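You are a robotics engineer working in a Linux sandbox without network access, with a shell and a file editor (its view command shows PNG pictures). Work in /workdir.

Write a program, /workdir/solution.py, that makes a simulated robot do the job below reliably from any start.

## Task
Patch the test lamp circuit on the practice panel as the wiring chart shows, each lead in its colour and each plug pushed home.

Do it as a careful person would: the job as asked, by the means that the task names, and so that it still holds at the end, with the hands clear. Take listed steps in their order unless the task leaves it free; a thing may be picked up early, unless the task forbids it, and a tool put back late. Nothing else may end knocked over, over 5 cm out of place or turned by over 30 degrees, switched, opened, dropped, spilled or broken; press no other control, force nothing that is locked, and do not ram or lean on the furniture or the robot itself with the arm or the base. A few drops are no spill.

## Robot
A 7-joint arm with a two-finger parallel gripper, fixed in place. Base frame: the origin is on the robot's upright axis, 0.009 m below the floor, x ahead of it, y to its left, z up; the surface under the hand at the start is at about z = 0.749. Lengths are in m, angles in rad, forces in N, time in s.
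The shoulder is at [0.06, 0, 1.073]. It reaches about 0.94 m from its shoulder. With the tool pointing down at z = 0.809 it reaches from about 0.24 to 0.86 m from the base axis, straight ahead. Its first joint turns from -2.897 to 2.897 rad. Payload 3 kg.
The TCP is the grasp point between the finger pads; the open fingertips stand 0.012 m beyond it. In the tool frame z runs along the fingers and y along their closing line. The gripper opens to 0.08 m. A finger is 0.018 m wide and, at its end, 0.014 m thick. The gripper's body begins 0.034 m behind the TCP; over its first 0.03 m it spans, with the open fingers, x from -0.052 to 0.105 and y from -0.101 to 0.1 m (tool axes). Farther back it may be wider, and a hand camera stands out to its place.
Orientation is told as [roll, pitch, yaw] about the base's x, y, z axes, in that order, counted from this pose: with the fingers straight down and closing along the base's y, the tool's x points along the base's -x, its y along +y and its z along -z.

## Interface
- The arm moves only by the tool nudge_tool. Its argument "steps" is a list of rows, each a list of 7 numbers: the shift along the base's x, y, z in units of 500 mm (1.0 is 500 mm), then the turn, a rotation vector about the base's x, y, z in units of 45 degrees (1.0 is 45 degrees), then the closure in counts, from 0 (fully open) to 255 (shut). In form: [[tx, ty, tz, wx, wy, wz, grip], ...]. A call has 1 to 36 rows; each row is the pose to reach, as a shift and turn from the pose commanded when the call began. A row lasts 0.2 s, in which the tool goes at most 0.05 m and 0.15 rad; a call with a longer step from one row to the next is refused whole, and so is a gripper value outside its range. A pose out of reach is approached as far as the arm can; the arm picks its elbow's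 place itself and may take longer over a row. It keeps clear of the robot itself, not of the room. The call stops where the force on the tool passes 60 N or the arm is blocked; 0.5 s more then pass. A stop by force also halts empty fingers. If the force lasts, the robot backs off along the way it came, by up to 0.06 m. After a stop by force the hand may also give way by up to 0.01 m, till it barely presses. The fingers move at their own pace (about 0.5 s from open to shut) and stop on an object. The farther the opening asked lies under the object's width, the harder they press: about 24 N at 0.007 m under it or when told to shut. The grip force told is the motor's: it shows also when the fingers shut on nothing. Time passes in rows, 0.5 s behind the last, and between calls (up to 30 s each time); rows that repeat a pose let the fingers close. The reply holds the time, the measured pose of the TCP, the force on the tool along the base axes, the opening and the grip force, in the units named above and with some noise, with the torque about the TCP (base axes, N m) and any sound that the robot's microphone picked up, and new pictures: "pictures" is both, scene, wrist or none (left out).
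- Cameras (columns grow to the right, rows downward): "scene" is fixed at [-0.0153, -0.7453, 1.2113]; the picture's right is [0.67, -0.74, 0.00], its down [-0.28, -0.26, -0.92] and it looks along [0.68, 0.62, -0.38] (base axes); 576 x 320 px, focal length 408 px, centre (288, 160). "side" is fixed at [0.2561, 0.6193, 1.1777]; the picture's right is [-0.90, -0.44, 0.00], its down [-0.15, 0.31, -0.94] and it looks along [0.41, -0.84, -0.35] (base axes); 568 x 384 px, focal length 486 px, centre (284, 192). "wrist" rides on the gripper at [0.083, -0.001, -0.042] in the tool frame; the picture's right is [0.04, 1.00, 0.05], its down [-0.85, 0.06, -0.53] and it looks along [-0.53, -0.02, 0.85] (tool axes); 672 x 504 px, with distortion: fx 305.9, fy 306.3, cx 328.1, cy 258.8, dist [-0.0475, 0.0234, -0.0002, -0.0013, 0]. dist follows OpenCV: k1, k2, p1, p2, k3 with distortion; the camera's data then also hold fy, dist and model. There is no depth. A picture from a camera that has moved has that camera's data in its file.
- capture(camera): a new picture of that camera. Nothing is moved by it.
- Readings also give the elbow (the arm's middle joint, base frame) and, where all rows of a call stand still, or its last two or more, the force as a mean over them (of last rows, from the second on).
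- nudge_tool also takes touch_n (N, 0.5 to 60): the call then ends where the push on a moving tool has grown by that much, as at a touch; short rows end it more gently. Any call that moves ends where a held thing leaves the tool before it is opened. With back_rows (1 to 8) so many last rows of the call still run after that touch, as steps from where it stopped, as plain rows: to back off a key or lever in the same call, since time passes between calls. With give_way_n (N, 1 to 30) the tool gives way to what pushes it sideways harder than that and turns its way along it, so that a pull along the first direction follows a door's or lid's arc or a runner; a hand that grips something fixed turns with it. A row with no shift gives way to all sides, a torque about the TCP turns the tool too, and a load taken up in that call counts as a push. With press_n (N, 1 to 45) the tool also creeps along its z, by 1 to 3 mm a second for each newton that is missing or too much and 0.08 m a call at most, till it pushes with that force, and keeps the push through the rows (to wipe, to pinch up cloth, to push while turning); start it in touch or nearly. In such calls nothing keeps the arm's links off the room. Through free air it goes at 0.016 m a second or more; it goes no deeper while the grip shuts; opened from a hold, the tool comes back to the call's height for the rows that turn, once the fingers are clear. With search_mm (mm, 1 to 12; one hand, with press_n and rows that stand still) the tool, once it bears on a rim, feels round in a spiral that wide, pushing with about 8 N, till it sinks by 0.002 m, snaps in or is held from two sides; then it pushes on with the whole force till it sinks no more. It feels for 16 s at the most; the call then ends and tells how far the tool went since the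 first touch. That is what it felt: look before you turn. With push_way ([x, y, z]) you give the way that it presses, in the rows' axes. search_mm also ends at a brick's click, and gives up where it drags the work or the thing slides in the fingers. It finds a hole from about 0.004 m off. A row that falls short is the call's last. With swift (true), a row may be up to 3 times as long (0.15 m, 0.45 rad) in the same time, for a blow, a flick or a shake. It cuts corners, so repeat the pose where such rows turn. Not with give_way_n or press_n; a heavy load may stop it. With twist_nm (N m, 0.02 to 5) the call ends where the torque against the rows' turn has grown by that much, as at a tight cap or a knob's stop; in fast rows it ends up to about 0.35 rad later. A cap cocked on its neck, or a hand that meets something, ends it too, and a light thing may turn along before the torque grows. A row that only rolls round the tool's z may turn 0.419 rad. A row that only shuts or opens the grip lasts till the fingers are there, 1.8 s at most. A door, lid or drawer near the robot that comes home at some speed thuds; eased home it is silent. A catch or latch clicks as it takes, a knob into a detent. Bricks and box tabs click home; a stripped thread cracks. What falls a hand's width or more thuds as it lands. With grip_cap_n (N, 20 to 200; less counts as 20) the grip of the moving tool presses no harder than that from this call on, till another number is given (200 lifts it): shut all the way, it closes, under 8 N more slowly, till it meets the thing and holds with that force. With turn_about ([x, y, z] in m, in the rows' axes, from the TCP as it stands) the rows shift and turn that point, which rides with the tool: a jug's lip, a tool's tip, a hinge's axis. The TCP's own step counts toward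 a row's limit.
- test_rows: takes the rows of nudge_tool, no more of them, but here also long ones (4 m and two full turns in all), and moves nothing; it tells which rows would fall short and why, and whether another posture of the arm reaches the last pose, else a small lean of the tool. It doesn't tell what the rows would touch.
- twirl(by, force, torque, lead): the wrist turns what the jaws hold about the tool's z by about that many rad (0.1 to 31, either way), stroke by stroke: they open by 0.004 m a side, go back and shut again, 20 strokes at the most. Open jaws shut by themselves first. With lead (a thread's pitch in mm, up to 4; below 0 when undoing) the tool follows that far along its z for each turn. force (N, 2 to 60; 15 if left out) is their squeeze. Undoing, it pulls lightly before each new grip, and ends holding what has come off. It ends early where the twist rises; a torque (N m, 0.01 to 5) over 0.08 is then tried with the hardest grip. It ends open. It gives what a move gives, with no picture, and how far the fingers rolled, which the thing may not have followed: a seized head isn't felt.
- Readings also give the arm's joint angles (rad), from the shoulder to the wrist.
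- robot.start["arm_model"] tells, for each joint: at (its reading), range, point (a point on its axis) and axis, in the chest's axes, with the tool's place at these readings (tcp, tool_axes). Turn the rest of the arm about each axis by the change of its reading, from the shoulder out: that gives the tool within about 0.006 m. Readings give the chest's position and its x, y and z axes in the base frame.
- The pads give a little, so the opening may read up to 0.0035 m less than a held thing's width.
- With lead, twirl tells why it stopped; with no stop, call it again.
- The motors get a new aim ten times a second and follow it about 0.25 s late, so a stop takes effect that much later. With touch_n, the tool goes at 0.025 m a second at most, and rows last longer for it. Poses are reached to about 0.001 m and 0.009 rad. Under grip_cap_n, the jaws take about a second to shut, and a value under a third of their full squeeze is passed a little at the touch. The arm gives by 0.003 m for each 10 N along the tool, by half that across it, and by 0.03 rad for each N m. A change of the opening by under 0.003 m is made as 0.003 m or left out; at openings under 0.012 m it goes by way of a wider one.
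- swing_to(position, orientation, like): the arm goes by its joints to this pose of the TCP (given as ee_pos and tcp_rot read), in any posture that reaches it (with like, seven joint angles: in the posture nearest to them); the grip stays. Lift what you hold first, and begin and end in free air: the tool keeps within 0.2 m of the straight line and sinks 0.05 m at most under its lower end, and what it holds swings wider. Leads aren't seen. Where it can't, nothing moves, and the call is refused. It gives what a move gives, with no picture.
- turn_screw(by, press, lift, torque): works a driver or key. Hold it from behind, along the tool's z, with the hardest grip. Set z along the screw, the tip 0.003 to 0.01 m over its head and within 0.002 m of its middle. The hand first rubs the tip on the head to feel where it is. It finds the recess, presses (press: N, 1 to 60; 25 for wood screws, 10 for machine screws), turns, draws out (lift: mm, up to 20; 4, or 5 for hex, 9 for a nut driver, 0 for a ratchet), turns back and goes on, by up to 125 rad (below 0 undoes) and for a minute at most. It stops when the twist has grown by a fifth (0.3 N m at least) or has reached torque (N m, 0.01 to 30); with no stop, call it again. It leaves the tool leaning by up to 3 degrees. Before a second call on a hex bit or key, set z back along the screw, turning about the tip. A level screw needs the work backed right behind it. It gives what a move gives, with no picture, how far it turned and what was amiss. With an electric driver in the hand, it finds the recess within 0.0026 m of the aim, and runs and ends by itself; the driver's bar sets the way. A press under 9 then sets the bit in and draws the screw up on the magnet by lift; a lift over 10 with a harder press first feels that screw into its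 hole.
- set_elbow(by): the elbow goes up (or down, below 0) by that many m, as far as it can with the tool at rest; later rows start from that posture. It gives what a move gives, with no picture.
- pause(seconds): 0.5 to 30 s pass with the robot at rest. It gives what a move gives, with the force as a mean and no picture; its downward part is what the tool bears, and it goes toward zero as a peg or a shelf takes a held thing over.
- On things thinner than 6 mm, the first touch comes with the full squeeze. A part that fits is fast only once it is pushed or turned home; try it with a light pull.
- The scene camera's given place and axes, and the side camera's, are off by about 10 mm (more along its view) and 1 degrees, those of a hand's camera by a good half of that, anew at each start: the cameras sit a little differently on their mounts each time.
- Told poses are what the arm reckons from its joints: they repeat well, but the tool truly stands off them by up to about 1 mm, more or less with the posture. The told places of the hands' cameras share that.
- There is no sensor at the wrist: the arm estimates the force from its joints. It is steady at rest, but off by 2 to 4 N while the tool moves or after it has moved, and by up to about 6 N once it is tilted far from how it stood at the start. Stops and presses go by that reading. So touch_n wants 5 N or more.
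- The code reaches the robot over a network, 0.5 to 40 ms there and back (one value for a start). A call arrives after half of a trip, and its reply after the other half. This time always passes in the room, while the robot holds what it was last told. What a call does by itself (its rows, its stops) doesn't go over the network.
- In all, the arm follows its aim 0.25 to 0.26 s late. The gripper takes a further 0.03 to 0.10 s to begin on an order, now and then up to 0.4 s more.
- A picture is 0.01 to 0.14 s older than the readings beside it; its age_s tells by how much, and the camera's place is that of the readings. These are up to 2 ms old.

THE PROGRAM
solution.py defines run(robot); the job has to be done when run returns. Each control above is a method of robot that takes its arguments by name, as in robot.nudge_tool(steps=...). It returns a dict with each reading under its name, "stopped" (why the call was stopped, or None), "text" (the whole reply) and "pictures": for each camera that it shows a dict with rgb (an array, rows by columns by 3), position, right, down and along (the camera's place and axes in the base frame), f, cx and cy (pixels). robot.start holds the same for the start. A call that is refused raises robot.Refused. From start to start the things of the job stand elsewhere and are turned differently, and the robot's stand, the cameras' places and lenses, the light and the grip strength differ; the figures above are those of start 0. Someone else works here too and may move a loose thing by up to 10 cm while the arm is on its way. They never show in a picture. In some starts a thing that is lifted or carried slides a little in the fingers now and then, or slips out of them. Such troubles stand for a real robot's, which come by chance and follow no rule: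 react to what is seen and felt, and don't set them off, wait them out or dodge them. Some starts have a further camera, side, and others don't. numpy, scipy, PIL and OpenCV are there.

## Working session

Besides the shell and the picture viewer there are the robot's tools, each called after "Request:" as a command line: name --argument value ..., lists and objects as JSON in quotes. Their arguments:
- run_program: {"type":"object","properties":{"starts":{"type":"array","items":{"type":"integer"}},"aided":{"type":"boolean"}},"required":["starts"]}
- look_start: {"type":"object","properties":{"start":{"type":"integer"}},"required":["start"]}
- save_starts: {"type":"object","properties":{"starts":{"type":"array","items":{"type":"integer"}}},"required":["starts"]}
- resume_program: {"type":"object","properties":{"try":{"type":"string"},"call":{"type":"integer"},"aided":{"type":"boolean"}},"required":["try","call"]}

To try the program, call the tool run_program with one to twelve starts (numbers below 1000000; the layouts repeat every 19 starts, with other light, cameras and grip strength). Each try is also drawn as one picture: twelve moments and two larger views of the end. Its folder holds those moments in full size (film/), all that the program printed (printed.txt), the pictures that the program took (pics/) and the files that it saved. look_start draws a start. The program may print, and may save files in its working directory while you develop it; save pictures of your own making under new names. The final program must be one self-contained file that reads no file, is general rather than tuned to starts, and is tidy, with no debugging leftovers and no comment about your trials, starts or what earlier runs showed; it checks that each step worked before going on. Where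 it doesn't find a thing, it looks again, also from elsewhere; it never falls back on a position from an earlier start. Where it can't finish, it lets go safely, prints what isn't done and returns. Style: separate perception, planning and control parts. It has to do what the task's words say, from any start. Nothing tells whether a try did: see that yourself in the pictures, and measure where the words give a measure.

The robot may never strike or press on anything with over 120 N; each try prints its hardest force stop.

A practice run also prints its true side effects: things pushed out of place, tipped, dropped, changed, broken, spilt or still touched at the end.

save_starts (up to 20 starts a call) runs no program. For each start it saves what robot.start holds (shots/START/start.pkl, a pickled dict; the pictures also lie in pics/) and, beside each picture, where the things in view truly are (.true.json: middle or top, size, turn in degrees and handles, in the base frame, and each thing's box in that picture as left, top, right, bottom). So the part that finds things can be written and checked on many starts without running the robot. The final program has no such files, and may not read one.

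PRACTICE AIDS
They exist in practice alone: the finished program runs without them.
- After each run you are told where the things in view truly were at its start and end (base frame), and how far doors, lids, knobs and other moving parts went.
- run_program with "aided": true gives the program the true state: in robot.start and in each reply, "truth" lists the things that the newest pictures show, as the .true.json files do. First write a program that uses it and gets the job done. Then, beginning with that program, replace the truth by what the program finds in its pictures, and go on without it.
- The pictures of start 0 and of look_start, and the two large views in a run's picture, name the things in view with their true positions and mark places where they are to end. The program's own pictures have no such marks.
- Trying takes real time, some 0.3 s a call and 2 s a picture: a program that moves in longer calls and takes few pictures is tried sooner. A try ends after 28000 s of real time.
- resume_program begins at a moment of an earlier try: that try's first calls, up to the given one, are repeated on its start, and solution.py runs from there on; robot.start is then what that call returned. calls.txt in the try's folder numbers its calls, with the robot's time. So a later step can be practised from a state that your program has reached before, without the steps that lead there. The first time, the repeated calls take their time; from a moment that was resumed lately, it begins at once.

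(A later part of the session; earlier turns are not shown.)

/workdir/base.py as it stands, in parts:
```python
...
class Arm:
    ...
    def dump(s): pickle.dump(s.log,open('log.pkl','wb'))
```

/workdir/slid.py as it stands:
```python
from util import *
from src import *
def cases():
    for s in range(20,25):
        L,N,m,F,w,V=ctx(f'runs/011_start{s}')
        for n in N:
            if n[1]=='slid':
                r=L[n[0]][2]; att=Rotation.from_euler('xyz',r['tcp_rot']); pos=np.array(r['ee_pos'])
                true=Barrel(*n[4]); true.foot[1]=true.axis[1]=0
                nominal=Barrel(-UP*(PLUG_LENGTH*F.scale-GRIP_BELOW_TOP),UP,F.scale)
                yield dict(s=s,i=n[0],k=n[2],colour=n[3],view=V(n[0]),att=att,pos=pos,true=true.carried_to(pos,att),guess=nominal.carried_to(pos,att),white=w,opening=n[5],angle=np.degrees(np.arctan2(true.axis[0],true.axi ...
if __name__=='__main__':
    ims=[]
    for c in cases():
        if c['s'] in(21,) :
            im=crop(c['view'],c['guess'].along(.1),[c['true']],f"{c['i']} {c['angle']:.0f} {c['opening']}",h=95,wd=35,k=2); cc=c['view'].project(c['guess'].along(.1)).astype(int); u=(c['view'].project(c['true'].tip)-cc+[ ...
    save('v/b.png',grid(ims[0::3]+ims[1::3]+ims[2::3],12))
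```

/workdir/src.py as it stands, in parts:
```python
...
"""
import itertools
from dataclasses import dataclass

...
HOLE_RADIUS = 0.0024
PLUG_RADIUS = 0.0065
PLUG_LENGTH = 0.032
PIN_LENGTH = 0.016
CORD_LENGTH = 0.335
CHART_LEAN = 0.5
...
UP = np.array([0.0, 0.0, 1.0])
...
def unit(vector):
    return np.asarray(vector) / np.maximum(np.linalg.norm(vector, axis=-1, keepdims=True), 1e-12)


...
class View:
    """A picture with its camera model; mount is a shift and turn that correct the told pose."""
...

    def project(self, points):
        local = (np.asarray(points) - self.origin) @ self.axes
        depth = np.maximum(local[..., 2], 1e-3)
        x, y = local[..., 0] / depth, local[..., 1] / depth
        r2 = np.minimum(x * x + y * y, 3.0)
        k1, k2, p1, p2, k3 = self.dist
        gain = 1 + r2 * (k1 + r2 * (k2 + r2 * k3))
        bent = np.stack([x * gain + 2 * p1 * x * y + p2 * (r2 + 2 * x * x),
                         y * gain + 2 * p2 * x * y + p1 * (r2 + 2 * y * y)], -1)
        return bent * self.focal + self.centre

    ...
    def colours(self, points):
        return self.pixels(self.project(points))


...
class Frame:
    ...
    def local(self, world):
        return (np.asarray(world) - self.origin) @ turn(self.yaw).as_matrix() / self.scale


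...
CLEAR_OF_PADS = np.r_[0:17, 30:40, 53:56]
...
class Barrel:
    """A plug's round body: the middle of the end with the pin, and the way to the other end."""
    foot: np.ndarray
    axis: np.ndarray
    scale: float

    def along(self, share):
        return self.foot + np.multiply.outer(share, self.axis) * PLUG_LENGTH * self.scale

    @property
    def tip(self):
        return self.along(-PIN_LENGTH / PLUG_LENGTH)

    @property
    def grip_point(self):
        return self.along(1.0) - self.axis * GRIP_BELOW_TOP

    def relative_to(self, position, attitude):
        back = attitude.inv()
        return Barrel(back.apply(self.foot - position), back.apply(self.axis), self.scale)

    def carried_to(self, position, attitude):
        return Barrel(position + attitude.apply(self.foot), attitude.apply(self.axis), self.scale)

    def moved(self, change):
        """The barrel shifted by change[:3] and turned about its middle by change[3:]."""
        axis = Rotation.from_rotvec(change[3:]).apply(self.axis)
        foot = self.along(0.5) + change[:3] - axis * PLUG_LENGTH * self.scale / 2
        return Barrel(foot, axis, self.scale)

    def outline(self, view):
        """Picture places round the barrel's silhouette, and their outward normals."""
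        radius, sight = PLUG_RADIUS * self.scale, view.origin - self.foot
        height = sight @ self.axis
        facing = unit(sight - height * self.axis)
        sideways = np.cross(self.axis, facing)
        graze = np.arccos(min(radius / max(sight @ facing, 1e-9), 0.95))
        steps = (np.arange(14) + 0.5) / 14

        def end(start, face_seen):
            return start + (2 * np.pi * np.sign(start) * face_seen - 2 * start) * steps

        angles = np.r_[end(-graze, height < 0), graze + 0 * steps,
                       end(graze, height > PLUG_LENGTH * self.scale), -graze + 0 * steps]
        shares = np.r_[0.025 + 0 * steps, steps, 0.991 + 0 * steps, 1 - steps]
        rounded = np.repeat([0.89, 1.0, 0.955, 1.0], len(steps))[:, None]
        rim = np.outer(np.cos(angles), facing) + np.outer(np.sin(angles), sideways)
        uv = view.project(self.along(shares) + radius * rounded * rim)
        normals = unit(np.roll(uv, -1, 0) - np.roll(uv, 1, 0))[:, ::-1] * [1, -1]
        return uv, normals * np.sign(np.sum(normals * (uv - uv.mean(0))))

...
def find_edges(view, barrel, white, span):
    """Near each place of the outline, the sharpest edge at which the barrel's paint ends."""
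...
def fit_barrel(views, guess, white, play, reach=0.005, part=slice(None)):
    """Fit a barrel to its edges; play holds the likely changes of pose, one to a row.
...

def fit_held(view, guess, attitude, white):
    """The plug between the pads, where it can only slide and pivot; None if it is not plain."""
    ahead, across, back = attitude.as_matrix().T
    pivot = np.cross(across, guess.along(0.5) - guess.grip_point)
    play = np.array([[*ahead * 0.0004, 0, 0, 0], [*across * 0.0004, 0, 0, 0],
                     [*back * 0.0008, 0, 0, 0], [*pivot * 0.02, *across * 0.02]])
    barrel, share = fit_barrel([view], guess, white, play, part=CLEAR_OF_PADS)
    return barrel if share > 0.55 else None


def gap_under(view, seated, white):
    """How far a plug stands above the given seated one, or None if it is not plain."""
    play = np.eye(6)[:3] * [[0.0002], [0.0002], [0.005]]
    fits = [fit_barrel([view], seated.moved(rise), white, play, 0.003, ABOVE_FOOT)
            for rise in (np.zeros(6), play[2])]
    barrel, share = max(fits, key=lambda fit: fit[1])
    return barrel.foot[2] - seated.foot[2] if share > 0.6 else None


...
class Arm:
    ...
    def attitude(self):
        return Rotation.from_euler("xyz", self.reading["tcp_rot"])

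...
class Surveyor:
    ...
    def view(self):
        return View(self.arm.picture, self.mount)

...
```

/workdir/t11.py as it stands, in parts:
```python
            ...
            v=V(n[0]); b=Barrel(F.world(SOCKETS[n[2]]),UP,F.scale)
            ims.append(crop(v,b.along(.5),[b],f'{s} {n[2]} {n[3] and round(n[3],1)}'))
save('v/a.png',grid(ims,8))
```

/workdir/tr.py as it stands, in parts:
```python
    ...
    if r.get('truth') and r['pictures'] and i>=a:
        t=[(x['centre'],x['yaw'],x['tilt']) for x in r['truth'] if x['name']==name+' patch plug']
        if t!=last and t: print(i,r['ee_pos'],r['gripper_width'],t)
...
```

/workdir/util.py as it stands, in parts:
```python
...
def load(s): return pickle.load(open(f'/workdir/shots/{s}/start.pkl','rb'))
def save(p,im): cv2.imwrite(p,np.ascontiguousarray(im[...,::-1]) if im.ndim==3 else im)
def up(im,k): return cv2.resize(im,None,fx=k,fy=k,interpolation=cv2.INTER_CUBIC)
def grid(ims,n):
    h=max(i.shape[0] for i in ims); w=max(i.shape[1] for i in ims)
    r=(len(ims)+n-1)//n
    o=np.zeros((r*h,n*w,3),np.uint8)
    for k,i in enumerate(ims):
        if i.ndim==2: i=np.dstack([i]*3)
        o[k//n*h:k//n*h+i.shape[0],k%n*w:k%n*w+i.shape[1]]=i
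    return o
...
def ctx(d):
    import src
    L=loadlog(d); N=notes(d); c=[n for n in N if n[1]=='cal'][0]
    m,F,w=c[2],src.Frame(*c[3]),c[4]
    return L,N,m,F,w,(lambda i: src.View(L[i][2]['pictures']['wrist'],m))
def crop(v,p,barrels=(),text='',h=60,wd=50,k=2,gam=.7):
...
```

```bash
cd /workdir && cat > drops.py <<'EOF'
from util import *
from src import *
np.set_printoptions(precision=3,suppress=True,linewidth=200)
ims=[]
for s in range(25,35):
    L,N,m,F,w,V=ctx(f'runs/012_start{s}'); n=[n for n in N if n[1]=='drop'][0]
    t=[(F.local(x['centre']),x['tilt']) for x in L[-3][2]['truth'] if x['name']==n[2]+' patch plug']
    t=[x for x in t if min(np.linalg.norm(x[0][:2]-p[:2]) for c,p in n[5])>.006]
    print(s,n[2],n[3],n[4],t,[l for l in L[n[0]][2]['text'].splitlines() if 'heard' in l])
    im=(255*(V(len(L)-3).rgb[40:420]/255)**.7).astype(np.uint8); cv2.putText(im,f'{s} {n[2]}',(2,14),0,.55,(255,255,255)); ims.append(cv2.resize(im,None,fx=.75,fy=.75,interpolation=cv2.INTER_AREA))
print([x for x in L[-3][2]['truth'] if 'blue patch plug' in x['name']])
save('v/b.png',grid(ims,4))
EOF
python3 drops.py
```

```text
25 yellow [ 0.041 -0.147  0.092] [-0.049 -0.134  0.   ] [(array([-0.051, -0.194, -0.034]), 87)] []
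26 black [-0.086  0.41   0.081] [-0.086  0.37  -0.023] [] []
27 red [0.013 0.119 0.127] [-0.087  0.288 -0.023] [(array([-0.089,  0.282, -0.014]), 6), (array([-0.012,  0.122,  0.011]), 67), (array([ 0.055, -0.03 ,  0.007]), 90)] []
28 red [0.013 0.146 0.176] [0.049 0.086 0.   ] [(array([-0.04 ,  0.122,  0.009]), 100)] []
29 yellow [-0.088 -0.368  0.087] [-0.049 -0.134  0.   ] [(array([-0.107, -0.362, -0.022]), 125)] []
30 black [0.047 0.138 0.092] [-0.049  0.134  0.   ] [] []
31 red [-0.065 -0.177  0.092] [-0.088 -0.248 -0.023] [(array([-0.085, -0.161, -0.032]), 90)] ['heard: thud']
32 yellow [-0.079 -0.353  0.092] [-0.049 -0.134  0.   ] [(array([-0.041, -0.332, -0.033]), 90)] []
33 yellow [-0.046 -0.295  0.092] [-0.05  -0.134  0.   ] [(array([-0.064, -0.189, -0.033]), 90)] []
34 blue [-0.095 -0.07   0.161] [-0.089 -0.208 -0.023] [(array([-0.09 , -0.14 , -0.031]), 72)] []
[{'name': 'blue patch plug', 'centre': [0.546, -0.243, 0.79], 'size': [0.013, 0.013, 0.048], 'yaw': -60.0, 'tilt': 8, 'foot_top_z': [0.765, 0.815]}, {'name': 'blue patch plug', 'centre': [0.54, -0.179, 0.773], 'size': [0.013, 0.013, 0.048], 'yaw': -126.0, 'tilt': 72, 'foot_top_z': [0.758, 0.788]}]
```

View /workdir/v/b.png

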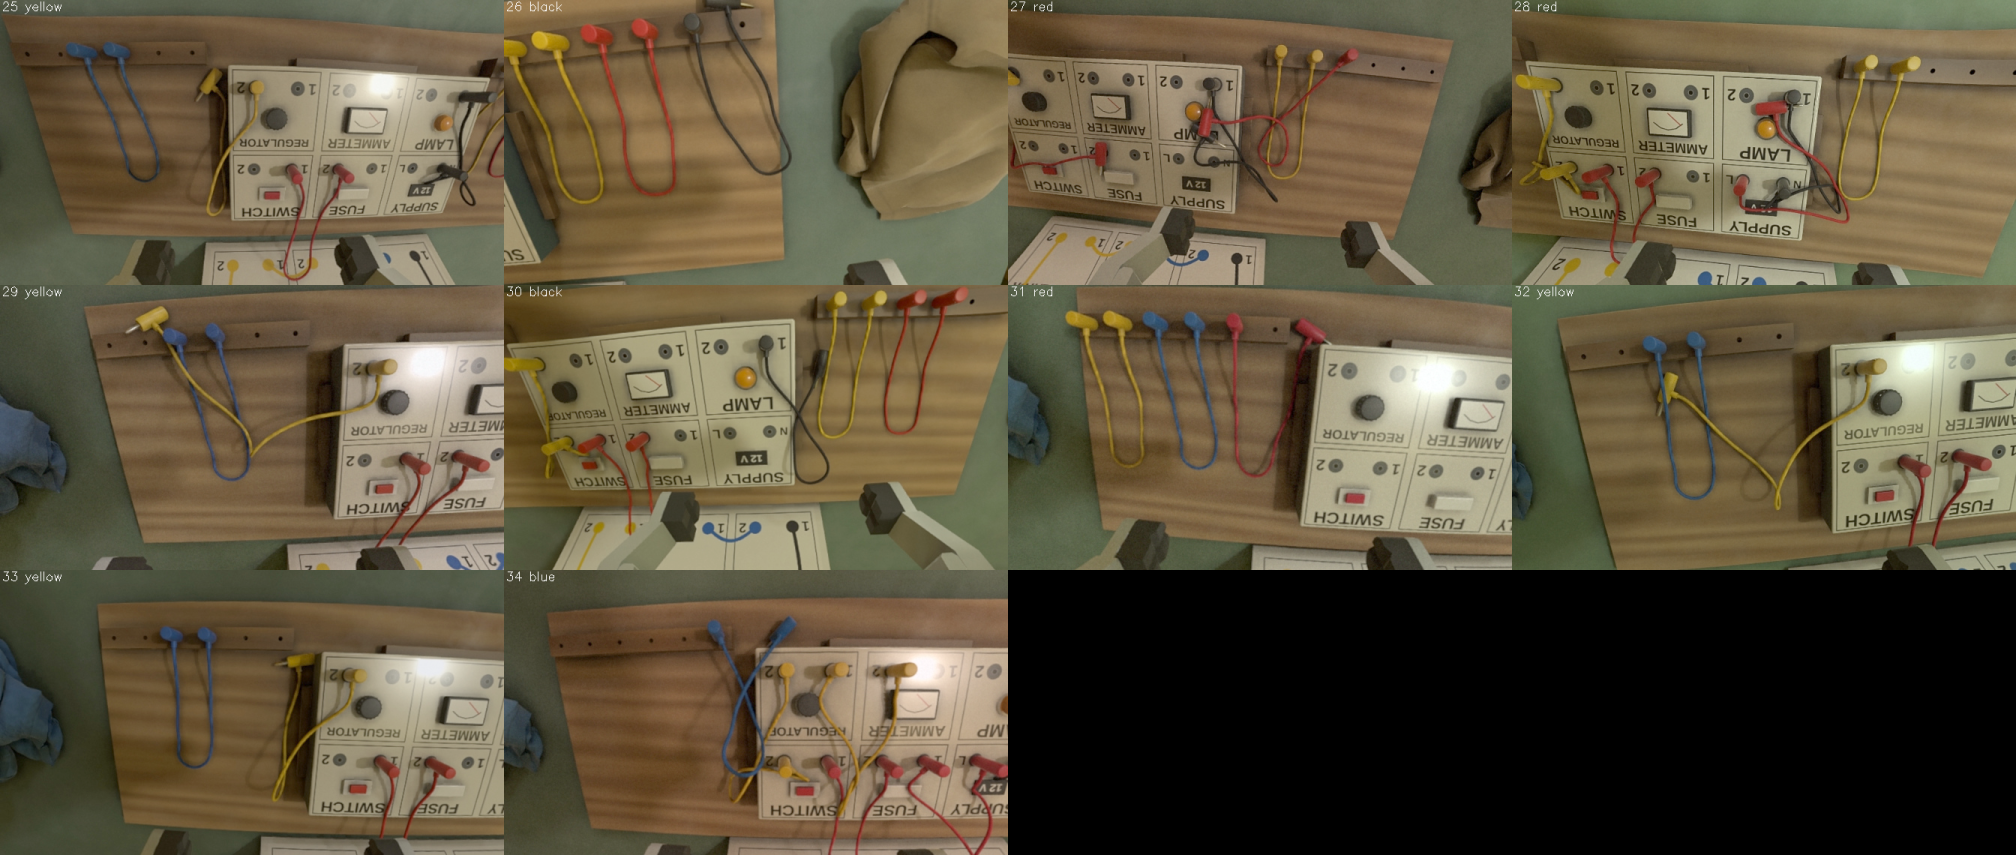

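```bash
cd /workdir && cat > t18.py <<'EOF'
from slid import *
import time
np.set_printoptions(precision=2,suppress=True,linewidth=200)
def pin_evidence(view, barrel, white):
    sideways = unit(np.cross(barrel.axis, view.origin - barrel.tip))
    along = np.linspace(-0.004, 0.004, 16)[:, None, None] * barrel.axis
    across = np.linspace(-0.003, 0.003, 9)[:, None] * sideways
    shade = np.nan_to_num(view.colours(barrel.tip + along + across) / white)
    stripe = np.minimum(*(np.linalg.norm(shade[:, 2:-2] - shade[:, [side]], axis=-1).mean(1) for side in (0, -1)))
    s=np.log(stripe+.03)
    return s[8:].mean() - s[:8].mean()
R=[]
for c in cases():
    v,g,w=c['view'],c['guess'],c['white']; ahead,across,back=c['att'].as_matrix().T
    play=np.array([[*ahead*.005,0,0,0],[*across*.0004,0,0,0],[*back*.005,0,0,0]])
    t=time.time(); rows=[]
    for a in np.arange(-.6,.71,.05):
        b,s=fit_barrel([v],g.moved(np.r_[-back*.003,across*a]),w,play,reach=.008,part=CLEAR_OF_PADS)
        uv,nr,cl=[x[CLEAR_OF_PADS] for x in find_edges(v,b,w,.001)]
        e=np.sum((b.outline(v)[0][CLEAR_OF_PADS]-uv)*nr,1)
        rows.append([np.degrees(a)-c['angle'],*(c['att'].inv().apply(b.tip-c['true'].tip)*1e3)[[0,2]],s,np.mean(cl/(1+(e/.7)**2)),pin_evidence(v,b,w),np.linalg.norm(b.along(.5)-g.along(.5))*1e3])
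    R.append(({k:c[k] for k in('s','i','k','colour','angle')},np.array(rows)))
print(time.time()-t)
pickle.dump(R,open('v/slidfits.pkl','wb'))
EOF
timeout 560 python3 t18.py; cat > t19.py <<'EOF'
import pickle,numpy as np
np.set_printoptions(precision=2,suppress=True,linewidth=200)
R=pickle.load(open('v/slidfits.pkl','rb'))
for name,f in dict(share=lambda r:r[:,3],fine=lambda r:r[:,4],pin=lambda r:r[:,5],a=lambda r:r[:,3]+.2*r[:,5],b=lambda r:r[:,4]+.2*r[:,5],c=lambda r:r[:,4]+.1*r[:,5],d=lambda r:r[:,4]+.4*r[:,5]).items():
    E=np.array([r[f(r).argmax()] for c,r in R]); K=np.array([c['k'] for c,r in R])
    print(name,[ (np.percentile(abs(E[K==k,0]),[50,90]),np.percentile(abs(E[K==k,1]),[50,90]),(abs(E[K==k,1])>2.5).sum()) for k in range(3)])
for c,r in R:
    e=r[(r[:,4]+.2*r[:,5]).argmax()]
    if abs(e[1])>2.5 or abs(e[0])>7: print(c['s'],c['i'],c['k'],c['colour'],round(c['angle']),e,r[abs(r[:,0]).argmin()])
EOF
python3 t19.py
```

```text
0.9781496524810791
share [(array([ 9.45, 21.58]), array([2.74, 7.65]), np.int64(32)), (array([10.7 , 20.62]), array([2.42, 6.72]), np.int64(29)), (array([ 9.85, 22.75]), array([2.55, 7.18]), np.int64(31))]
fine [(array([ 5.66, 11.17]), array([1.58, 4.29]), np.int64(17)), (array([ 6.98, 13.7 ]), array([2.03, 5.34]), np.int64(26)), (array([ 4.31, 16.93]), array([1.5 , 5.99]), np.int64(20))]
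pin [(array([ 2.24, 12.1 ]), array([0.76, 2.6 ]), np.int64(7)), (array([2.25, 8.86]), array([0.66, 3.44]), np.int64(10)), (array([2.04, 3.85]), array([0.64, 1.72]), np.int64(2))]
a [(array([2.93, 9.1 ]), array([0.81, 2.62]), np.int64(8)), (array([3.07, 7.35]), array([0.77, 2.9 ]), np.int64(10)), (array([2.95, 6.23]), array([0.94, 2.36]), np.int64(5))]
b [(array([3.64, 8.83]), array([1.02, 3.07]), np.int64(13)), (array([3.31, 6.52]), array([1.05, 2.88]), np.int64(9)), (array([2.35, 5.12]), array([0.86, 2.2 ]), np.int64(2))]
c [(array([4.77, 8.89]), array([1.21, 3.44]), np.int64(14)), (array([4.15, 8.84]), array([1.32, 3.28]), np.int64(11)), (array([3.12, 6.89]), array([1.07, 2.35]), np.int64(3))]
d [(array([2.29, 9.62]), array([0.81, 2.51]), np.int64(7)), (array([2.56, 6.36]), array([0.77, 2.29]), np.int64(6)), (array([2.29, 4.55]), array([0.76, 2.  ]), np.int64(2))]
20 33 0 yellow -17 [ 8.8   2.75 -5.49  0.93  0.66  1.74 10.77] [ 0.2   1.08 -0.79  0.9   0.74 -0.07  3.86]
20 34 1 yellow -17 [ 3.07  2.76 -2.83  1.    0.68  1.03  7.18] [ 0.2   2.17 -1.16  0.9   0.64  0.63  4.84]
20 118 0 red 18 [-6.93  4.25 -2.49  0.8   0.64  0.71  6.35] [-1.2   2.5  -2.33  0.83  0.56  1.07  5.73]
20 119 1 red 18 [-4.06  3.27 -2.81  0.87  0.66  0.92  6.31] [-1.2   1.96 -2.34  0.8   0.62  1.09  6.15]
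20 180 0 yellow 21 [-6.63  2.56 -0.84  0.93  0.68  1.76  2.24] [-0.9  -0.57  0.52  0.73  0.56  2.01  2.74]
21 67 1 red 4 [ 7.48  1.35 -3.62  1.    0.67  0.93  4.26] [-1.12  0.53 -0.34  0.7   0.59  1.23  2.92]
21 82 1 black 14 [-5.62  3.27 -1.8   0.87  0.7  -0.22  2.6 ] [ 0.11  0.74 -1.15  0.83  0.58 -0.08  2.26]
21 99 2 black -6 [ 8.48  8.99 -9.61  0.73  0.63  1.34 20.17] [-0.11  9.6  -7.38  0.7   0.52  1.05 15.59]
21 117 2 red 8 [ 6.    2.67 -6.76  0.93  0.72  1.08 10.4 ] [ 0.27  4.41 -6.63  0.77  0.62  1.14  9.17]
21 151 0 blue 29 [-11.84   4.01  -1.58   0.93   0.78   0.71   8.59] [-0.38 -1.38  0.92  0.9   0.72  0.38  8.24]
21 152 1 blue 29 [-8.97  2.51 -0.87  0.93  0.66  0.88  8.57] [-0.38 -1.47  0.93  0.77  0.54  1.05  8.33]
21 201 0 yellow 25 [-7.73  2.95 -0.85  0.9   0.79  0.59  7.03] [ 0.87 -1.23  1.04  0.9   0.7   0.69  6.86]
21 203 2 yellow 25 [-7.73  2.35 -0.69  1.    0.86  1.09  7.63] [ 0.87 -1.45  1.05  0.93  0.7   1.1   7.08]
22 47 1 red 27 [ 4.26 -3.67  1.86  0.87  0.72  0.52  4.8 ] [ 1.4  -2.5   1.34  0.87  0.7   0.46  4.99]
22 48 2 red 27 [-7.2  -2.19  1.45  0.7   0.62  1.52  9.23] [ 1.4  -4.91  2.61  0.77  0.61  0.97  7.62]
22 63 0 red 27 [ 4.95 -3.73  2.45  0.93  0.73  1.53  4.5 ] [-0.78 -2.12  1.82  0.73  0.63  1.79  5.85]
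22 65 2 red 27 [-15.1    2.05  -0.23   0.67   0.58   1.49   8.69] [-0.78 -2.15  1.39  0.8   0.41  1.47  5.64]
22 115 0 red -15 [17.69  0.62 -6.11  1.    0.76  2.14 13.62] [ 0.5   0.64 -0.62  1.    0.9  -0.06  3.53]
22 146 0 blue 25 [-8.11  3.07 -1.82  0.97  0.87  1.41  6.16] [ 0.48 -2.04  0.59  0.93  0.76  1.36  6.88]
22 147 1 blue 25 [-8.11  2.85 -1.65  1.    0.9   0.18  6.34] [ 0.48 -1.72  0.52  0.97  0.69  0.75  6.57]
22 196 1 yellow 25 [-4.95 -3.19  3.94  0.83  0.68  1.34 11.56] [ 0.78 -6.84  5.9   0.87  0.66  0.94 12.37]
23 16 0 yellow -17 [14.47  2.97 -7.8   0.97  0.82  2.55 15.41] [ 0.15  0.35 -0.66  0.93  0.69 -0.79  3.66]
23 85 0 black 15 [ 4.7  -4.    2.17  0.83  0.65  1.29  7.62] [-1.03 -0.21  0.54  0.83  0.61  1.47  6.73]
23 101 0 black 16 [ 3.69 -3.1   1.61  0.83  0.7   1.4   7.52] [ 0.82 -1.28  0.76  0.97  0.66  1.53  7.16]
23 151 1 blue 16 [-4.23  3.23 -2.33  0.9   0.77  1.07  2.97] [-1.36  2.12 -2.13  0.9   0.73  1.21  2.73]
23 185 1 yellow 29 [-12.03  -0.55   2.73   0.8    0.7    1.32  13.83] [-0.57 -5.94  5.46  0.7   0.52  1.01 13.46]
24 68 0 red -13 [13.09  0.28 -3.96  0.97  0.74  1.76 10.43] [-1.23  0.08  0.62  1.    0.77 -0.47  2.49]
24 83 0 black 26 [-9.12  3.49 -0.96  0.77  0.69  1.29  8.61] [-0.52 -1.12  1.23  0.7   0.54  1.71  9.01]
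24 101 1 black -24 [-7.58 -5.53  6.33  0.77  0.68  1.18  2.88] [ 1.02  0.25 -0.74  0.87  0.72  0.58  8.18]
24 118 0 red 25 [-8.23  3.02 -1.25  1.    0.78  1.42  5.87] [ 0.37 -1.21  0.54  0.87  0.67  1.34  5.99]
24 153 0 blue -10 [15.31 -2.58 -2.59  0.9   0.64  1.72  7.  ] [ 0.99  0.26 -0.5   0.87  0.72 -0.56  2.16]
```

```bash
cd /workdir && ls shots | tr '\n' ' '; cat > a6.py <<'EOF'
from util import *
from src import *
import os
ims=[]
for s in sorted(map(int,os.listdir('shots'))):
    r=load(s)
    for cam in ('side','scene'):
        if cam not in r['pictures']: continue
        v=View(r['pictures'][cam]); p=np.array(r['ee_pos']); att=Rotation.from_euler('xyz',r['tcp_rot'])
        c=v.project(p+UP*.04).astype(int)
        if not(40<c[0]<v.rgb.shape[1]-40 and 30<c[1]): continue
        sc=v.focal[0]/np.linalg.norm(p-v.origin); h=int(.08*sc); w=int(.15*sc); k=200/w
        P=200; im=up(np.pad(v.rgb,((P,P),(P,P),(0,0)))[c[1]+P-h:c[1]+P+h,c[0]+P-w:c[0]+P+w],k); im=(255*(im/255)**.6).astype(np.uint8)
        box=p+att.apply([[.052,.1,.034],[.052,-.1,.034],[-.105,-.1,.034],[-.105,.1,.034],[0,0,0]])
        u=((v.project(box)-c+[w,h])*k).astype(np.int32); cv2.polylines(im,[u[:4]],True,(0,255,0),1); cv2.circle(im,tuple(u[4].tolist()),2,(255,0,0),-1)
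        d=att.inv().apply(v.origin-p); az=np.degrees(np.arctan2(d[1],d[0]))
        cv2.putText(im,f'{s} {cam} az {az:.0f} el {np.degrees(np.arcsin(d[2]/np.linalg.norm(d))):.0f}',(2,12),0,.45,(255,255,255)); ims.append((-sc,az,im))
ims=sorted(sorted(ims,key=lambda x:x[0])[:12],key=lambda x:x[1])
save('v/b.png',grid([i[2] for i in ims],4))
EOF
python3 a6.py
```

```text
0 1 10 11 12 13 14 15 16 17 18 2 3 4 5 6 7 8 9 
```

View /workdir/v/b.png

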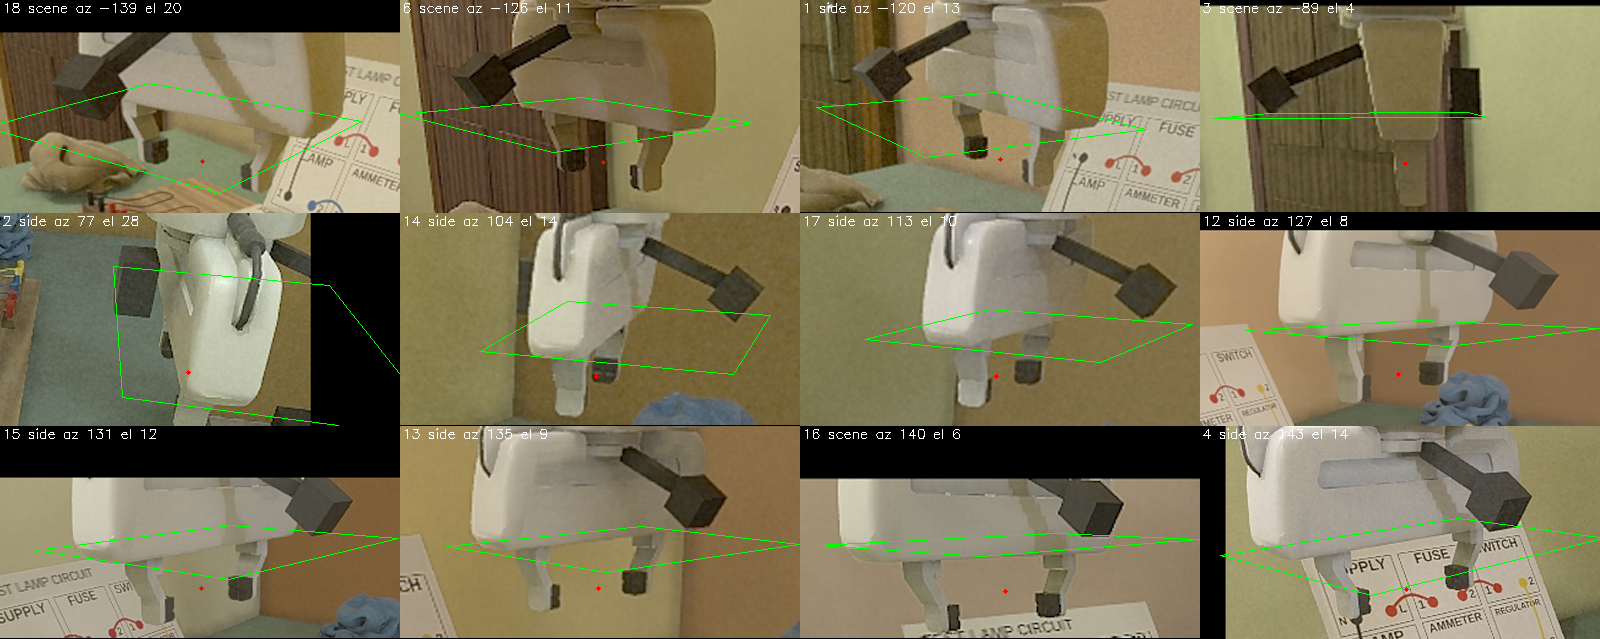

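```bash
cd /workdir && cat > t20.py <<'EOF'
# refine the barrel's end profile on the off-angle holds
from slid import *
ims=[]
for c in cases():
    if c['k']==2 and c['angle']>22 and c['colour']!='black' and len(ims)<6:
        b=c['true']; v=c['view']; side=unit(np.cross(b.axis,v.origin-b.foot))
        t,u=np.meshgrid(np.arange(-.02,.036,.0001),np.arange(-.01,.01,.0001),indexing='ij')
        im=np.nan_to_num(v.colours(b.foot+b.scale*(t[...,None]*b.axis+u[...,None]*side))); im=(255*(im/255)**.6).astype(np.uint8)
        for y in (40,200,520): im[y,::4]=(0,255,0)
        for x in (35,165,80,120): im[::6,x]=(0,255,0)
        cv2.putText(im,f"{c['s']} {c['i']} {c['angle']:.0f}",(2,12),0,.45,(255,255,255)); ims.append(im)
save('v/b.png',grid(ims,6))
EOF
python3 t20.py
```

```text
(no output)
```

View /workdir/v/b.png

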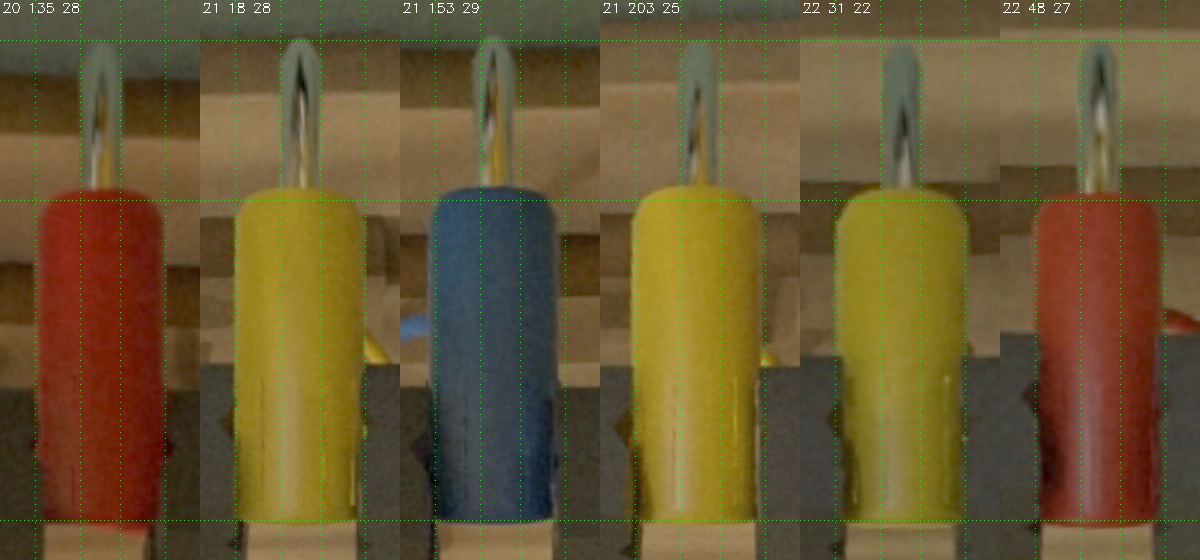

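```bash
cd /workdir && cat > t21.py <<'EOF'
from slid import *
import src
np.set_printoptions(precision=2,suppress=True,linewidth=200)
P=[.0035,-.001,.0005,0.]
def outline(self, view):
    radius, sight = PLUG_RADIUS * self.scale, view.origin - self.foot
    height = sight @ self.axis
    facing = unit(sight - height * self.axis)
    sideways = np.cross(self.axis, facing)
    graze = np.arccos(min(radius / max(sight @ facing, 1e-9), 0.95))
    steps = (np.arange(14) + 0.5) / 14
    def end(start, face_seen):
        return start + (2 * np.pi * np.sign(start) * face_seen - 2 * start) * steps
    angles = np.r_[end(-graze, height < 0), graze + 0 * steps, end(graze, height > PLUG_LENGTH * self.scale), -graze + 0 * steps]
    spine = self.along(np.r_[0 * steps+P[1]/.032, 0.08 + 0.92 * steps, 1 +P[3]/.032+ 0 * steps, 1 - 0.92 * steps])
    rim = np.outer(np.cos(angles), facing) + np.outer(np.sin(angles), sideways)
    gaze = spine + radius * rim - view.origin
    slope = np.arctan2(abs(np.sum(gaze * rim, 1)), abs(gaze @ self.axis))[:, None]
    fillet = np.repeat([P[0], 0, -P[2], 0], len(steps))[:, None] * self.scale
    uv = view.project(spine + (radius - abs(fillet) * (1 - np.cos(slope))) * rim + fillet * (1 - np.sin(slope)) * self.axis)
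    normals = unit(np.roll(uv, -1, 0) - np.roll(uv, 1, 0))[:, ::-1] * [1, -1]
    return uv, normals * np.sign(np.sum(normals * (uv - uv.mean(0))))
C=[c for c in cases() if c['colour']!='black' and c['k']==0]
old=Barrel.outline
def table():
    E=[]
    for c in C:
        uv,n,cl=find_edges(c['view'],c['true'],c['white'],.0015); e=np.sum((uv-c['true'].outline(c['view'])[0])*n,1); e[~cl]=np.nan; E.append(e)
    E=np.array(E); A=np.array([c['angle'] for c in C])
    for lo,hi in((-30,-8),(-8,8),(8,20),(20,35)):
        m=np.nanmedian(E[(A>lo)&(A<hi)],0); s=(m[:14]+m[:14][::-1])/2; t=(m[28:42]+m[28:42][::-1])/2; u=(m[14:28]+m[42:][::-1])/2
        print(lo,hi,((A>lo)&(A<hi)).sum(),'foot',s[:7],'side',u[[0,1,2,6,12]],'top',t[:7:2])
table(); Barrel.outline=outline
for P in ([.0035,-.001,.0005,0],[.004,-.001,.0005,0],[.003,-.0005,.0008,0.0]):
    print(P); table()
EOF
python3 t21.py 2>&1 | grep -v Warn
```

```text
-30 -8 8 foot [ 0.   -0.25 -0.37 -0.5  -0.37 -0.25 -0.25] side [-0.88 -0.5  -0.5  -0.63 -1.75] top [-1.   -0.5   0.12  0.  ]
-8 8 14 foot [ 0.   -0.37 -0.37 -0.    0.25  0.37  0.37] side [-0.62 -0.62 -0.38 -0.38 -1.37] top [-1.25 -0.13 -0.25 -0.12]
8 20 10 foot [0.25 0.25 0.5  0.75 0.63 1.   0.5 ] side [-0.62 -0.62 -0.62 -0.25 -1.87] top [-1.13 -1.   -0.    0.25]
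20 35 18 foot [-0.13  0.12  0.5   1.    1.    1.    1.  ] side [-1.   -0.5  -0.5  -0.62 -1.37] top [-1.5   0.87  1.    1.13]
[0.0035, -0.001, 0.0005, 0]
-30 -8 8 foot [-1.   -1.25 -1.   -0.87 -1.13 -1.   -0.88] side [-0.75 -0.5  -0.5  -0.62 -1.5 ] top [-2.   -1.13 -0.63 -0.87]
-8 8 14 foot [-0.75 -0.88 -1.   -0.5  -0.5  -0.62 -0.75] side [-0.5  -0.5  -0.37 -0.5  -1.25] top [-1.88 -0.87 -1.   -0.87]
8 20 10 foot [-0.75 -0.75 -0.63 -0.88 -1.   -1.37 -1.37] side [-0.75 -0.62 -0.5  -0.75 -2.  ] top [-1.62 -1.37 -0.88 -0.75]
20 35 18 foot [-0.87 -1.   -1.5  -1.62 -2.   -2.   -2.  ] side [-0.5  -0.5  -0.5  -0.38 -1.38] top [-1.5   0.    0.    0.12]
[0.004, -0.001, 0.0005, 0]
-30 -8 8 foot [-0.87 -0.87 -0.75 -0.5  -0.62 -0.5  -0.38] side [-0.75 -0.5  -0.5  -0.62 -1.5 ] top [-2.   -1.13 -0.63 -0.87]
-8 8 14 foot [-0.38 -0.25 -0.37 -0.12  0.12 -0.25 -0.12] side [-0.5  -0.5  -0.37 -0.5  -1.25] top [-1.88 -0.87 -1.   -0.87]
8 20 10 foot [-0.37 -0.25  0.   -0.25 -0.5  -0.5  -0.5 ] side [-0.5  -0.62 -0.5  -0.75 -2.  ] top [-1.62 -1.37 -0.88 -0.75]
20 35 18 foot [-0.25 -0.5  -1.   -1.5  -1.5  -1.63 -1.63] side [-0.5  -0.5  -0.5  -0.38 -1.38] top [-1.5   0.    0.    0.12]
[0.003, -0.0005, 0.0008, 0.0]
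-30 -8 8 foot [-1.   -1.25 -1.   -0.87 -0.88 -0.75 -0.75] side [-0.75 -0.5  -0.5  -0.62 -1.5 ] top [-2.12 -0.62 -0.12 -0.5 ]
-8 8 14 foot [-0.62 -0.62 -0.87 -0.25 -0.25 -0.12 -0.25] side [-0.5  -0.5  -0.37 -0.5  -1.25] top [-1.75 -0.5  -0.62 -0.63]
8 20 10 foot [-0.62 -0.5  -0.12 -0.25 -0.5  -0.5  -0.37] side [-0.62 -0.62 -0.5  -0.75 -2.  ] top [-1.62 -0.75 -0.5  -0.62]
20 35 18 foot [-0.63 -0.5  -0.5  -0.5  -1.   -1.   -1.  ] side [-0.5  -0.5  -0.5  -0.38 -1.63] top [-0.75  0.    0.    0.25]
```

```bash
cd /workdir && cat bench.py; python3 bench.py l runs/008_start{12,13,15} 2>&1 | tail -8; python3 bench.py g runs/008_start{12,13,15} 2>&1 | tail -8
```

```text
from util import *
from src import *
import sys
np.set_printoptions(precision=1,suppress=True,linewidth=200)
def near(r,p):
    c=[t for t in r.get('truth',[]) if 'plug' in t['name'] and np.linalg.norm(np.array(t['centre'])-p)<.012]
    return c[0] if c else None
import src
_fb=src.fit_barrel; SH=[]
def fb(*a,**k):
    r=_fb(*a,**k); SH.append(r[1]); return r
src.fit_barrel=fb
def sh():
    x=max(SH); SH.clear(); return int(x*100)
for d in sys.argv[2:]:
    L,N,m,F,w,V=ctx('runs/'+d); B=turn(F.yaw); out=[]
    H=F.world(RACK_HOLES.reshape(-1,3)); hole=None
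    for n in N:
        r=L[n[0]][2]
        if n[1]=='hole': hole=np.zeros(3) if n[2] is None else n[2]/1e3
        if n[1]=='gap' and 'g' in sys.argv[1] and 'let_go' in L[n[0]][3]:
            g=gap_under(V(n[0]),Barrel(F.world(SOCKETS[n[2]])+hole,UP,F.scale),w); t=near(r,F.world(SOCKETS[n[2]])+UP*.01)
            out.append(f"{g and round(g*1e3,1)}/{t and round((t['centre'][2]-F.origin[2]-.008*F.scale)*1e3)}:{sh()}")
        if n[1]=='locate' and n[2] and 'l' in sys.argv[1]:
            h=np.r_[r['ee_pos'][:2],H[0,2]]
            b=fit_leaning([V(n[0]-1),V(n[0])],Barrel(h,UP,F.scale),w); t=near(r,h+UP*.008)
            out.append(f"{b and np.degrees(B.inv().apply(b.axis)[:2]).round().astype(int)}/{t and t['tilt']}:{sh()}")
        if n[1]=='held' and 'h' in sys.argv[1]:
            e=Barrel(*n[2]); b=fit_held(V(n[0]),e,Rotation.from_euler('xyz',r['tcp_rot']),w); t=near(r,e.along(.25))
            out.append(f"{b and B.inv().apply(b.tip-e.tip)[[0,2]]*1e3}/{t and t['tilt']}:{sh()}")
    print(d,*out)
    L,N,m,F,w,V=ctx('runs/'+d); B=turn(F.yaw); out=[]
                ~~~^^^^^^^^^^^
  File "/workdir/util.py", line 24, in ctx
    L=loadlog(d); N=notes(d); c=[n for n in N if n[1]=='cal'][0]
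  File "/workdir/util.py", line 14, in loadlog
    L=pickle.load(open(d+'/log.pkl','rb'))
                  ~~~~^^^^^^^^^^^^^^^^^^^
FileNotFoundError: [Errno 2] No such file or directory: 'runs/runs/008_start12/log.pkl'
    L,N,m,F,w,V=ctx('runs/'+d); B=turn(F.yaw); out=[]
                ~~~^^^^^^^^^^^
  File "/workdir/util.py", line 24, in ctx
    L=loadlog(d); N=notes(d); c=[n for n in N if n[1]=='cal'][0]
  File "/workdir/util.py", line 14, in loadlog
    L=pickle.load(open(d+'/log.pkl','rb'))
                  ~~~~^^^^^^^^^^^^^^^^^^^
FileNotFoundError: [Errno 2] No such file or directory: 'runs/runs/008_start12/log.pkl'
```

```bash
cd /workdir && python3 bench.py l 008_start{12,13,15} > v/old_l.txt; python3 bench.py g 008_start{12,13,15} > v/old_g.txt; python3 - <<'EOF'
p='/workdir/parts/p2_plug.py'; s=open(p).read()
a=s.index("        shares = np.r_[0.025"); b=s.index("        normals = unit(np.roll")
s=s[:a]+'''        spine = self.along(np.r_[0 * steps, 0.06 + 0.92 * steps, 1 + 0 * steps, 0.98 - 0.92 * steps])
        rim = np.outer(np.cos(angles), facing) + np.outer(np.sin(angles), sideways)
        gaze = spine + radius * rim - view.origin
        slope = np.arctan2(abs(np.sum(gaze * rim, 1)), abs(gaze @ self.axis))[:, None]
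        fillet = np.repeat([FOOT_FILLET, 0, -TOP_FILLET, 0], len(steps))[:, None] * self.scale
        uv = view.project(spine + (radius - abs(fillet) * (1 - np.cos(slope))) * rim
                          + fillet * (1 - np.sin(slope)) * self.axis)
'''+s[b:]
a=s.index("    def carried_to"); b=s.index("    def moved")
s=s[:a]+s[b:]
s=s.replace('''    def relative_to''','''    @property
    def pitch(self):
        return np.arctan2(self.axis[0], self.axis[2])

    def relative_to''')
a=s.index("def fit_held"); b=s.index("def gap_under")
s=s[:a]+'''def pin_evidence(view, barrel, white):
    """How much more a thin stripe stands out just before the pin's tip than just beyond it."""
    along = np.linspace(-0.004, 0.004, 16)[:, None, None] * barrel.axis
    across = np.linspace(-0.003, 0.003, 9)[:, None] * unit(np.cross(barrel.axis, view.origin - barrel.tip))
    shade = np.nan_to_num(view.colours(barrel.tip + along + across) / white)
    stripe = np.log(0.03 + np.minimum(*(np.linalg.norm(shade[:, 2:-2] - shade[:, [side]], axis=-1).mean(1)
                                        for side in (0, -1))))
    return stripe[8:].mean() - stripe[:8].mean()


def still_held(hand_view, held, white):
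    """Whether the plug sits between the pads as believed; all in the hand's frame."""
    play = np.diag([0.0004, 0.0004, 0.0008, 0, 0.02, 0])[[0, 1, 2, 4]]
    barrel, share = fit_barrel([hand_view], held, white, play, part=CLEAR_OF_PADS)
    DEBUG('held', held, barrel, share)
    return share > 0.7 and np.linalg.norm(barrel.tip - held.tip) < 0.002


def fit_slid(hand_views, held, white):
    """The plug after it has slid and pivoted between the pads, or None if it is not plain."""
    play = np.eye(6)[:3] * [[0.005], [0.0004], [0.005]]
    fits = [fit_barrel(hand_views, held.moved(np.array([0, 0, -0.003, 0, pivot, 0])), white, play,
                       0.008, CLEAR_OF_PADS) for pivot in np.arange(-0.6, 0.61, 0.05)]
    barrel, share = max(fits, key=lambda fit: fit[1] + 0.4 * np.mean(
        [pin_evidence(view, fit[0], white) for view in hand_views]))
    return barrel if share > 0.55 else None


'''+s[b:]
open(p,'w').write(s)
p='/workdir/parts/p0_head.py'; s=open(p).read()
s=s.replace("PLUG_RADIUS = 0.0065\n","PLUG_RADIUS = 0.0064\n").replace("PIN_LENGTH = 0.016\n","FOOT_FILLET = 0.0025\nTOP_FILLET = 0.0012\nPIN_LENGTH = 0.016\n")
open(p,'w').write(s)
p='/workdir/parts/p1_panel.py'; s=open(p).read()
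s=s.replace('''    def project(self''','''    def relative_to(self, position, attitude):
        view = copy.copy(self)
        view.origin = attitude.inv().apply(self.origin - position)
        view.axes = attitude.inv().as_matrix() @ self.axes
        return view

    def project(self''')
open(p,'w').write(s)
p='/workdir/parts/p0_head.py'; s=open(p).read()
s=s.replace("import itertools\n","import copy\nimport itertools\n")
open(p,'w').write(s)
s=open('/workdir/slid.py').read()
s=s.replace("view=V(n[0]),","view=V(n[0]).relative_to(pos,att),").replace("true.carried_to(pos,att)","true").replace("nominal.carried_to(pos,att)","nominal")
open('/workdir/slid.py','w').write(s)
EOF
sh build.sh; cat v/old_l.txt; python3 bench.py l 008_start{12,13,15}; cat v/old_g.txt; python3 bench.py g 008_start{12,13,15}
cat > t22.py <<'EOF'
from slid import *
import src,time
src.DEBUG=lambda *a:None
np.set_printoptions(precision=1,suppress=True,linewidth=200)
C=list(cases()); E=[]
for i in range(0,len(C),3):
    c=C[i]; t=time.time(); out=[]
    for ks in ((0,),(0,1),(0,2)):
        b=fit_slid([C[i+k]['view'] for k in ks],c['guess'],c['white'])
        out.append([np.degrees(b.pitch)-c['angle'],*((b.tip-c['true'].tip)*1e3)[[0,2]]] if b else [99,99,99])
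    E.append(out); st=still_held(c['view'],c['guess'],c['white'])
    if abs(np.array(out))[:,1:].max()>2.5 or st: print(c['s'],c['i'],c['colour'],round(c['angle']),(c['true'].tip-c['guess'].tip)*1e3,st,*np.array(out))
E=abs(np.array(E)); print(time.time()-t); print(np.percentile(E,50,0),np.percentile(E,90,0))
EOF
timeout 500 python3 t22.py
```

```text
008_start12 [0 1]/0:90 [0 1]/0:98 [0 0]/0:91 [-1  1]/1:97 [0 1]/None:83 [-1  0]/None:79 [0 0]/0:97 [-2 -6]/7:97 [0 0]/0:95 [-7 -7]/10:96 [0 0]/0:92
008_start13 [0 0]/0:89 [0 0]/0:94 [0 0]/0:95 [-6  6]/9:96 [0 0]/None:83 [-5 -6]/None:82 [0 0]/0:93 [-3 -7]/7:97 [0 0]/0:93 [ 1 -7]/7:97 [0 0]/0:94
008_start15 [0 0]/0:94 [0 0]/0:94 [0 0]/0:96 [-6  7]/10:94 [-1  0]/None:90 [-6 -6]/None:75 [0 1]/0:97 [-4 -7]/8:98 [0 0]/0:97 [-6 -7]/10:95 [0 0]/0:99
008_start12 [0 1]/0:86 [0 1]/0:96 [0 0]/0:92 [-1  1]/1:95 [0 1]/None:84 [-1  0]/None:80 [0 0]/0:96 [-2 -6]/7:96 [0 0]/0:93 [-7 -7]/10:97 [0 0]/0:89
008_start13 [1 0]/0:85 [0 0]/0:96 [0 0]/0:95 [-6  6]/9:95 [0 0]/None:86 [-5 -6]/None:83 [0 0]/0:94 [-3 -7]/7:96 [0 0]/0:93 [ 1 -7]/7:97 [0 0]/0:95
008_start15 [0 1]/0:97 [0 0]/0:99 [0 0]/0:94 [-6  7]/10:96 [-1  0]/None:90 [-6 -6]/None:76 [0 1]/0:98 [-4 -7]/8:98 [0 0]/0:98 [-7 -7]/10:96 [0 0]/0:95
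008_start12 -0.5/0:88 -0.2/0:79 -0.6/0:88 -0.3/0:88 -0.6/None:85 -0.4/None:67 None/0:58 0.1/0:94 -0.5/0:94 -0.1/0:91
008_start13 -0.8/0:88 -0.4/0:73 0.4/1:100 -1.1/1:85 -0.8/None:79 -1.1/None:67 -0.9/0:97 -1.0/0:97 -0.6/0:97 -0.7/0:94
008_start15 -0.5/0:94 4.4/5:85 -0.7/0:91 4.6/5:85 0.2/None:85 -0.9/None:79 6.1/5:76 -0.2/0:94 -0.8/0:82 -0.4/0:85
008_start12 -0.3/0:88 -0.0/0:76 -0.3/0:88 -0.1/0:85 -0.5/None:88 -0.2/None:64 3.6/0:67 0.4/0:94 -0.3/0:85 0.2/0:94
008_start13 -0.5/0:91 -0.2/0:76 0.6/1:100 -0.9/1:82 -0.5/None:85 -0.9/None:73 -0.6/0:97 -0.8/0:94 -0.4/0:94 -0.5/0:94
008_start15 -0.3/0:88 4.7/5:88 -0.2/0:88 4.8/5:85 0.4/None:88 -0.6/None:82 6.2/5:79 0.1/0:94 -0.4/0:91 -0.1/0:85
20 33 yellow -17 [10.  0. -1.] False [ 8.8  2.6 -5.3] [ 8.8  3.1 -5.4] [ 5.9  2.2 -3.8]
20 65 red -2 [-0.7  0.   0.9] True [ 4.5 -2.3 -1.1] [ 4.5 -2.  -1.2] [ 4.5 -2.3 -1. ]
21 66 red 4 [-4.9  0.   1. ] True [-1.1 -0.2  0.6] [-1.1 -0.6  0.7] [ 1.7 -1.1  0.4]
21 97 black -6 [7.3 0.  0.2] False [ 8.5 -1.4 -1.1] [ 5.6  3.1 -3.8] [99. 99. 99.]
21 115 red 8 [-5.7  0.  -1.5] False [ 0.3 -0.7  0.5] [-2.6  0.1  0.5] [ 0.3  3.6 -3.8]
21 151 blue 29 [-21.6   0.    1.2] False [-11.8   4.3  -1.8] [-0.4 -0.6  0.4] [-0.4 -0.4  0.2]
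22 115 red -15 [ 9.7  0.  -0.6] False [17.7  0.5 -6. ] [20.6  0.  -6.3] [17.7  0.8 -6.3]
22 179 yellow -15 [13.8  0.  -1.8] False [23.3 -1.7 -5.7] [ 0.4 -0.5  0.3] [23.3 -1.4 -6. ]
22 195 yellow 25 [-18.8   0.   -2.9] False [-5.   2.6 -1.2] [-2.1  1.1 -0.6] [-2.1  1.3 -0.7]
23 16 yellow -17 [11.6  0.  -0.4] False [14.5  2.6 -7.5] [14.5  2.3 -7.4] [11.6  1.7 -6.1]
23 52 red 1 [-0.8  0.  -1.9] True [ 1.8 -0.8  0.2] [ 1.8 -0.6  0.3] [ 1.8 -0.8  0.3]
23 118 red -12 [ 9.6  0.  -2.5] False [ 6.7  1.8 -3.3] [ 6.7  1.9 -3.5] [ 3.8  2.  -2.6]
24 68 red -13 [ 8.3  0.  -1.9] False [13.1 -0.  -3.8] [13.1  0.3 -3.9] [13.1  0.4 -3.9]
24 83 black 26 [-20.8   0.    1.1] False [-0.5  0.   0.5] [-6.3  2.7 -0.7] [ 2.3 -0.8  0.7]
24 100 black -24 [18.8  0.  -0.1] False [ 3.9  1.5 -2.7] [ 1.   0.1 -0.6] [ 3.9  1.2 -2.4]
24 153 blue -10 [6.3 0.  0.7] False [15.3 -2.5 -2.7] [15.3 -2.7 -2.5] [ 9.6 -0.7 -2.4]
4.326046705245972
[[2.  0.7 0.4]
 [2.  0.5 0.4]
 [1.7 0.6 0.5]] [[9.1 2.3 2.7]
 [6.3 2.  2.6]
 [9.4 1.9 3.8]]
```

```bash
cd /workdir && cat > t23.py <<'EOF'
from slid import *
ims=[]
for c in cases():
    if (c['s'],c['i']) in ((20,33),(22,115),(22,179),(23,16),(24,68),(24,153),(21,99)):
        b=fit_slid([c['view']],c['guess'],c['white']) or c['guess']; p=c['true'].along(.25)
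        im=crop(c['view'],p,[c['true'],b],f"{c['s']} {c['i']} {c['angle']:.0f}",h=75,wd=30,k=4); cc=c['view'].project(p).astype(int)
        for x,col in((c['true'],(0,255,0)),(b,(255,0,255))): cv2.circle(im,tuple(((c['view'].project(x.tip)-cc+[30,75]+.5)*4).astype(int).tolist()),3,col,1)
        ims.append(im)
save('v/b.png',grid(ims,7))
EOF
python3 t23.py
```

```text
(no output)
```

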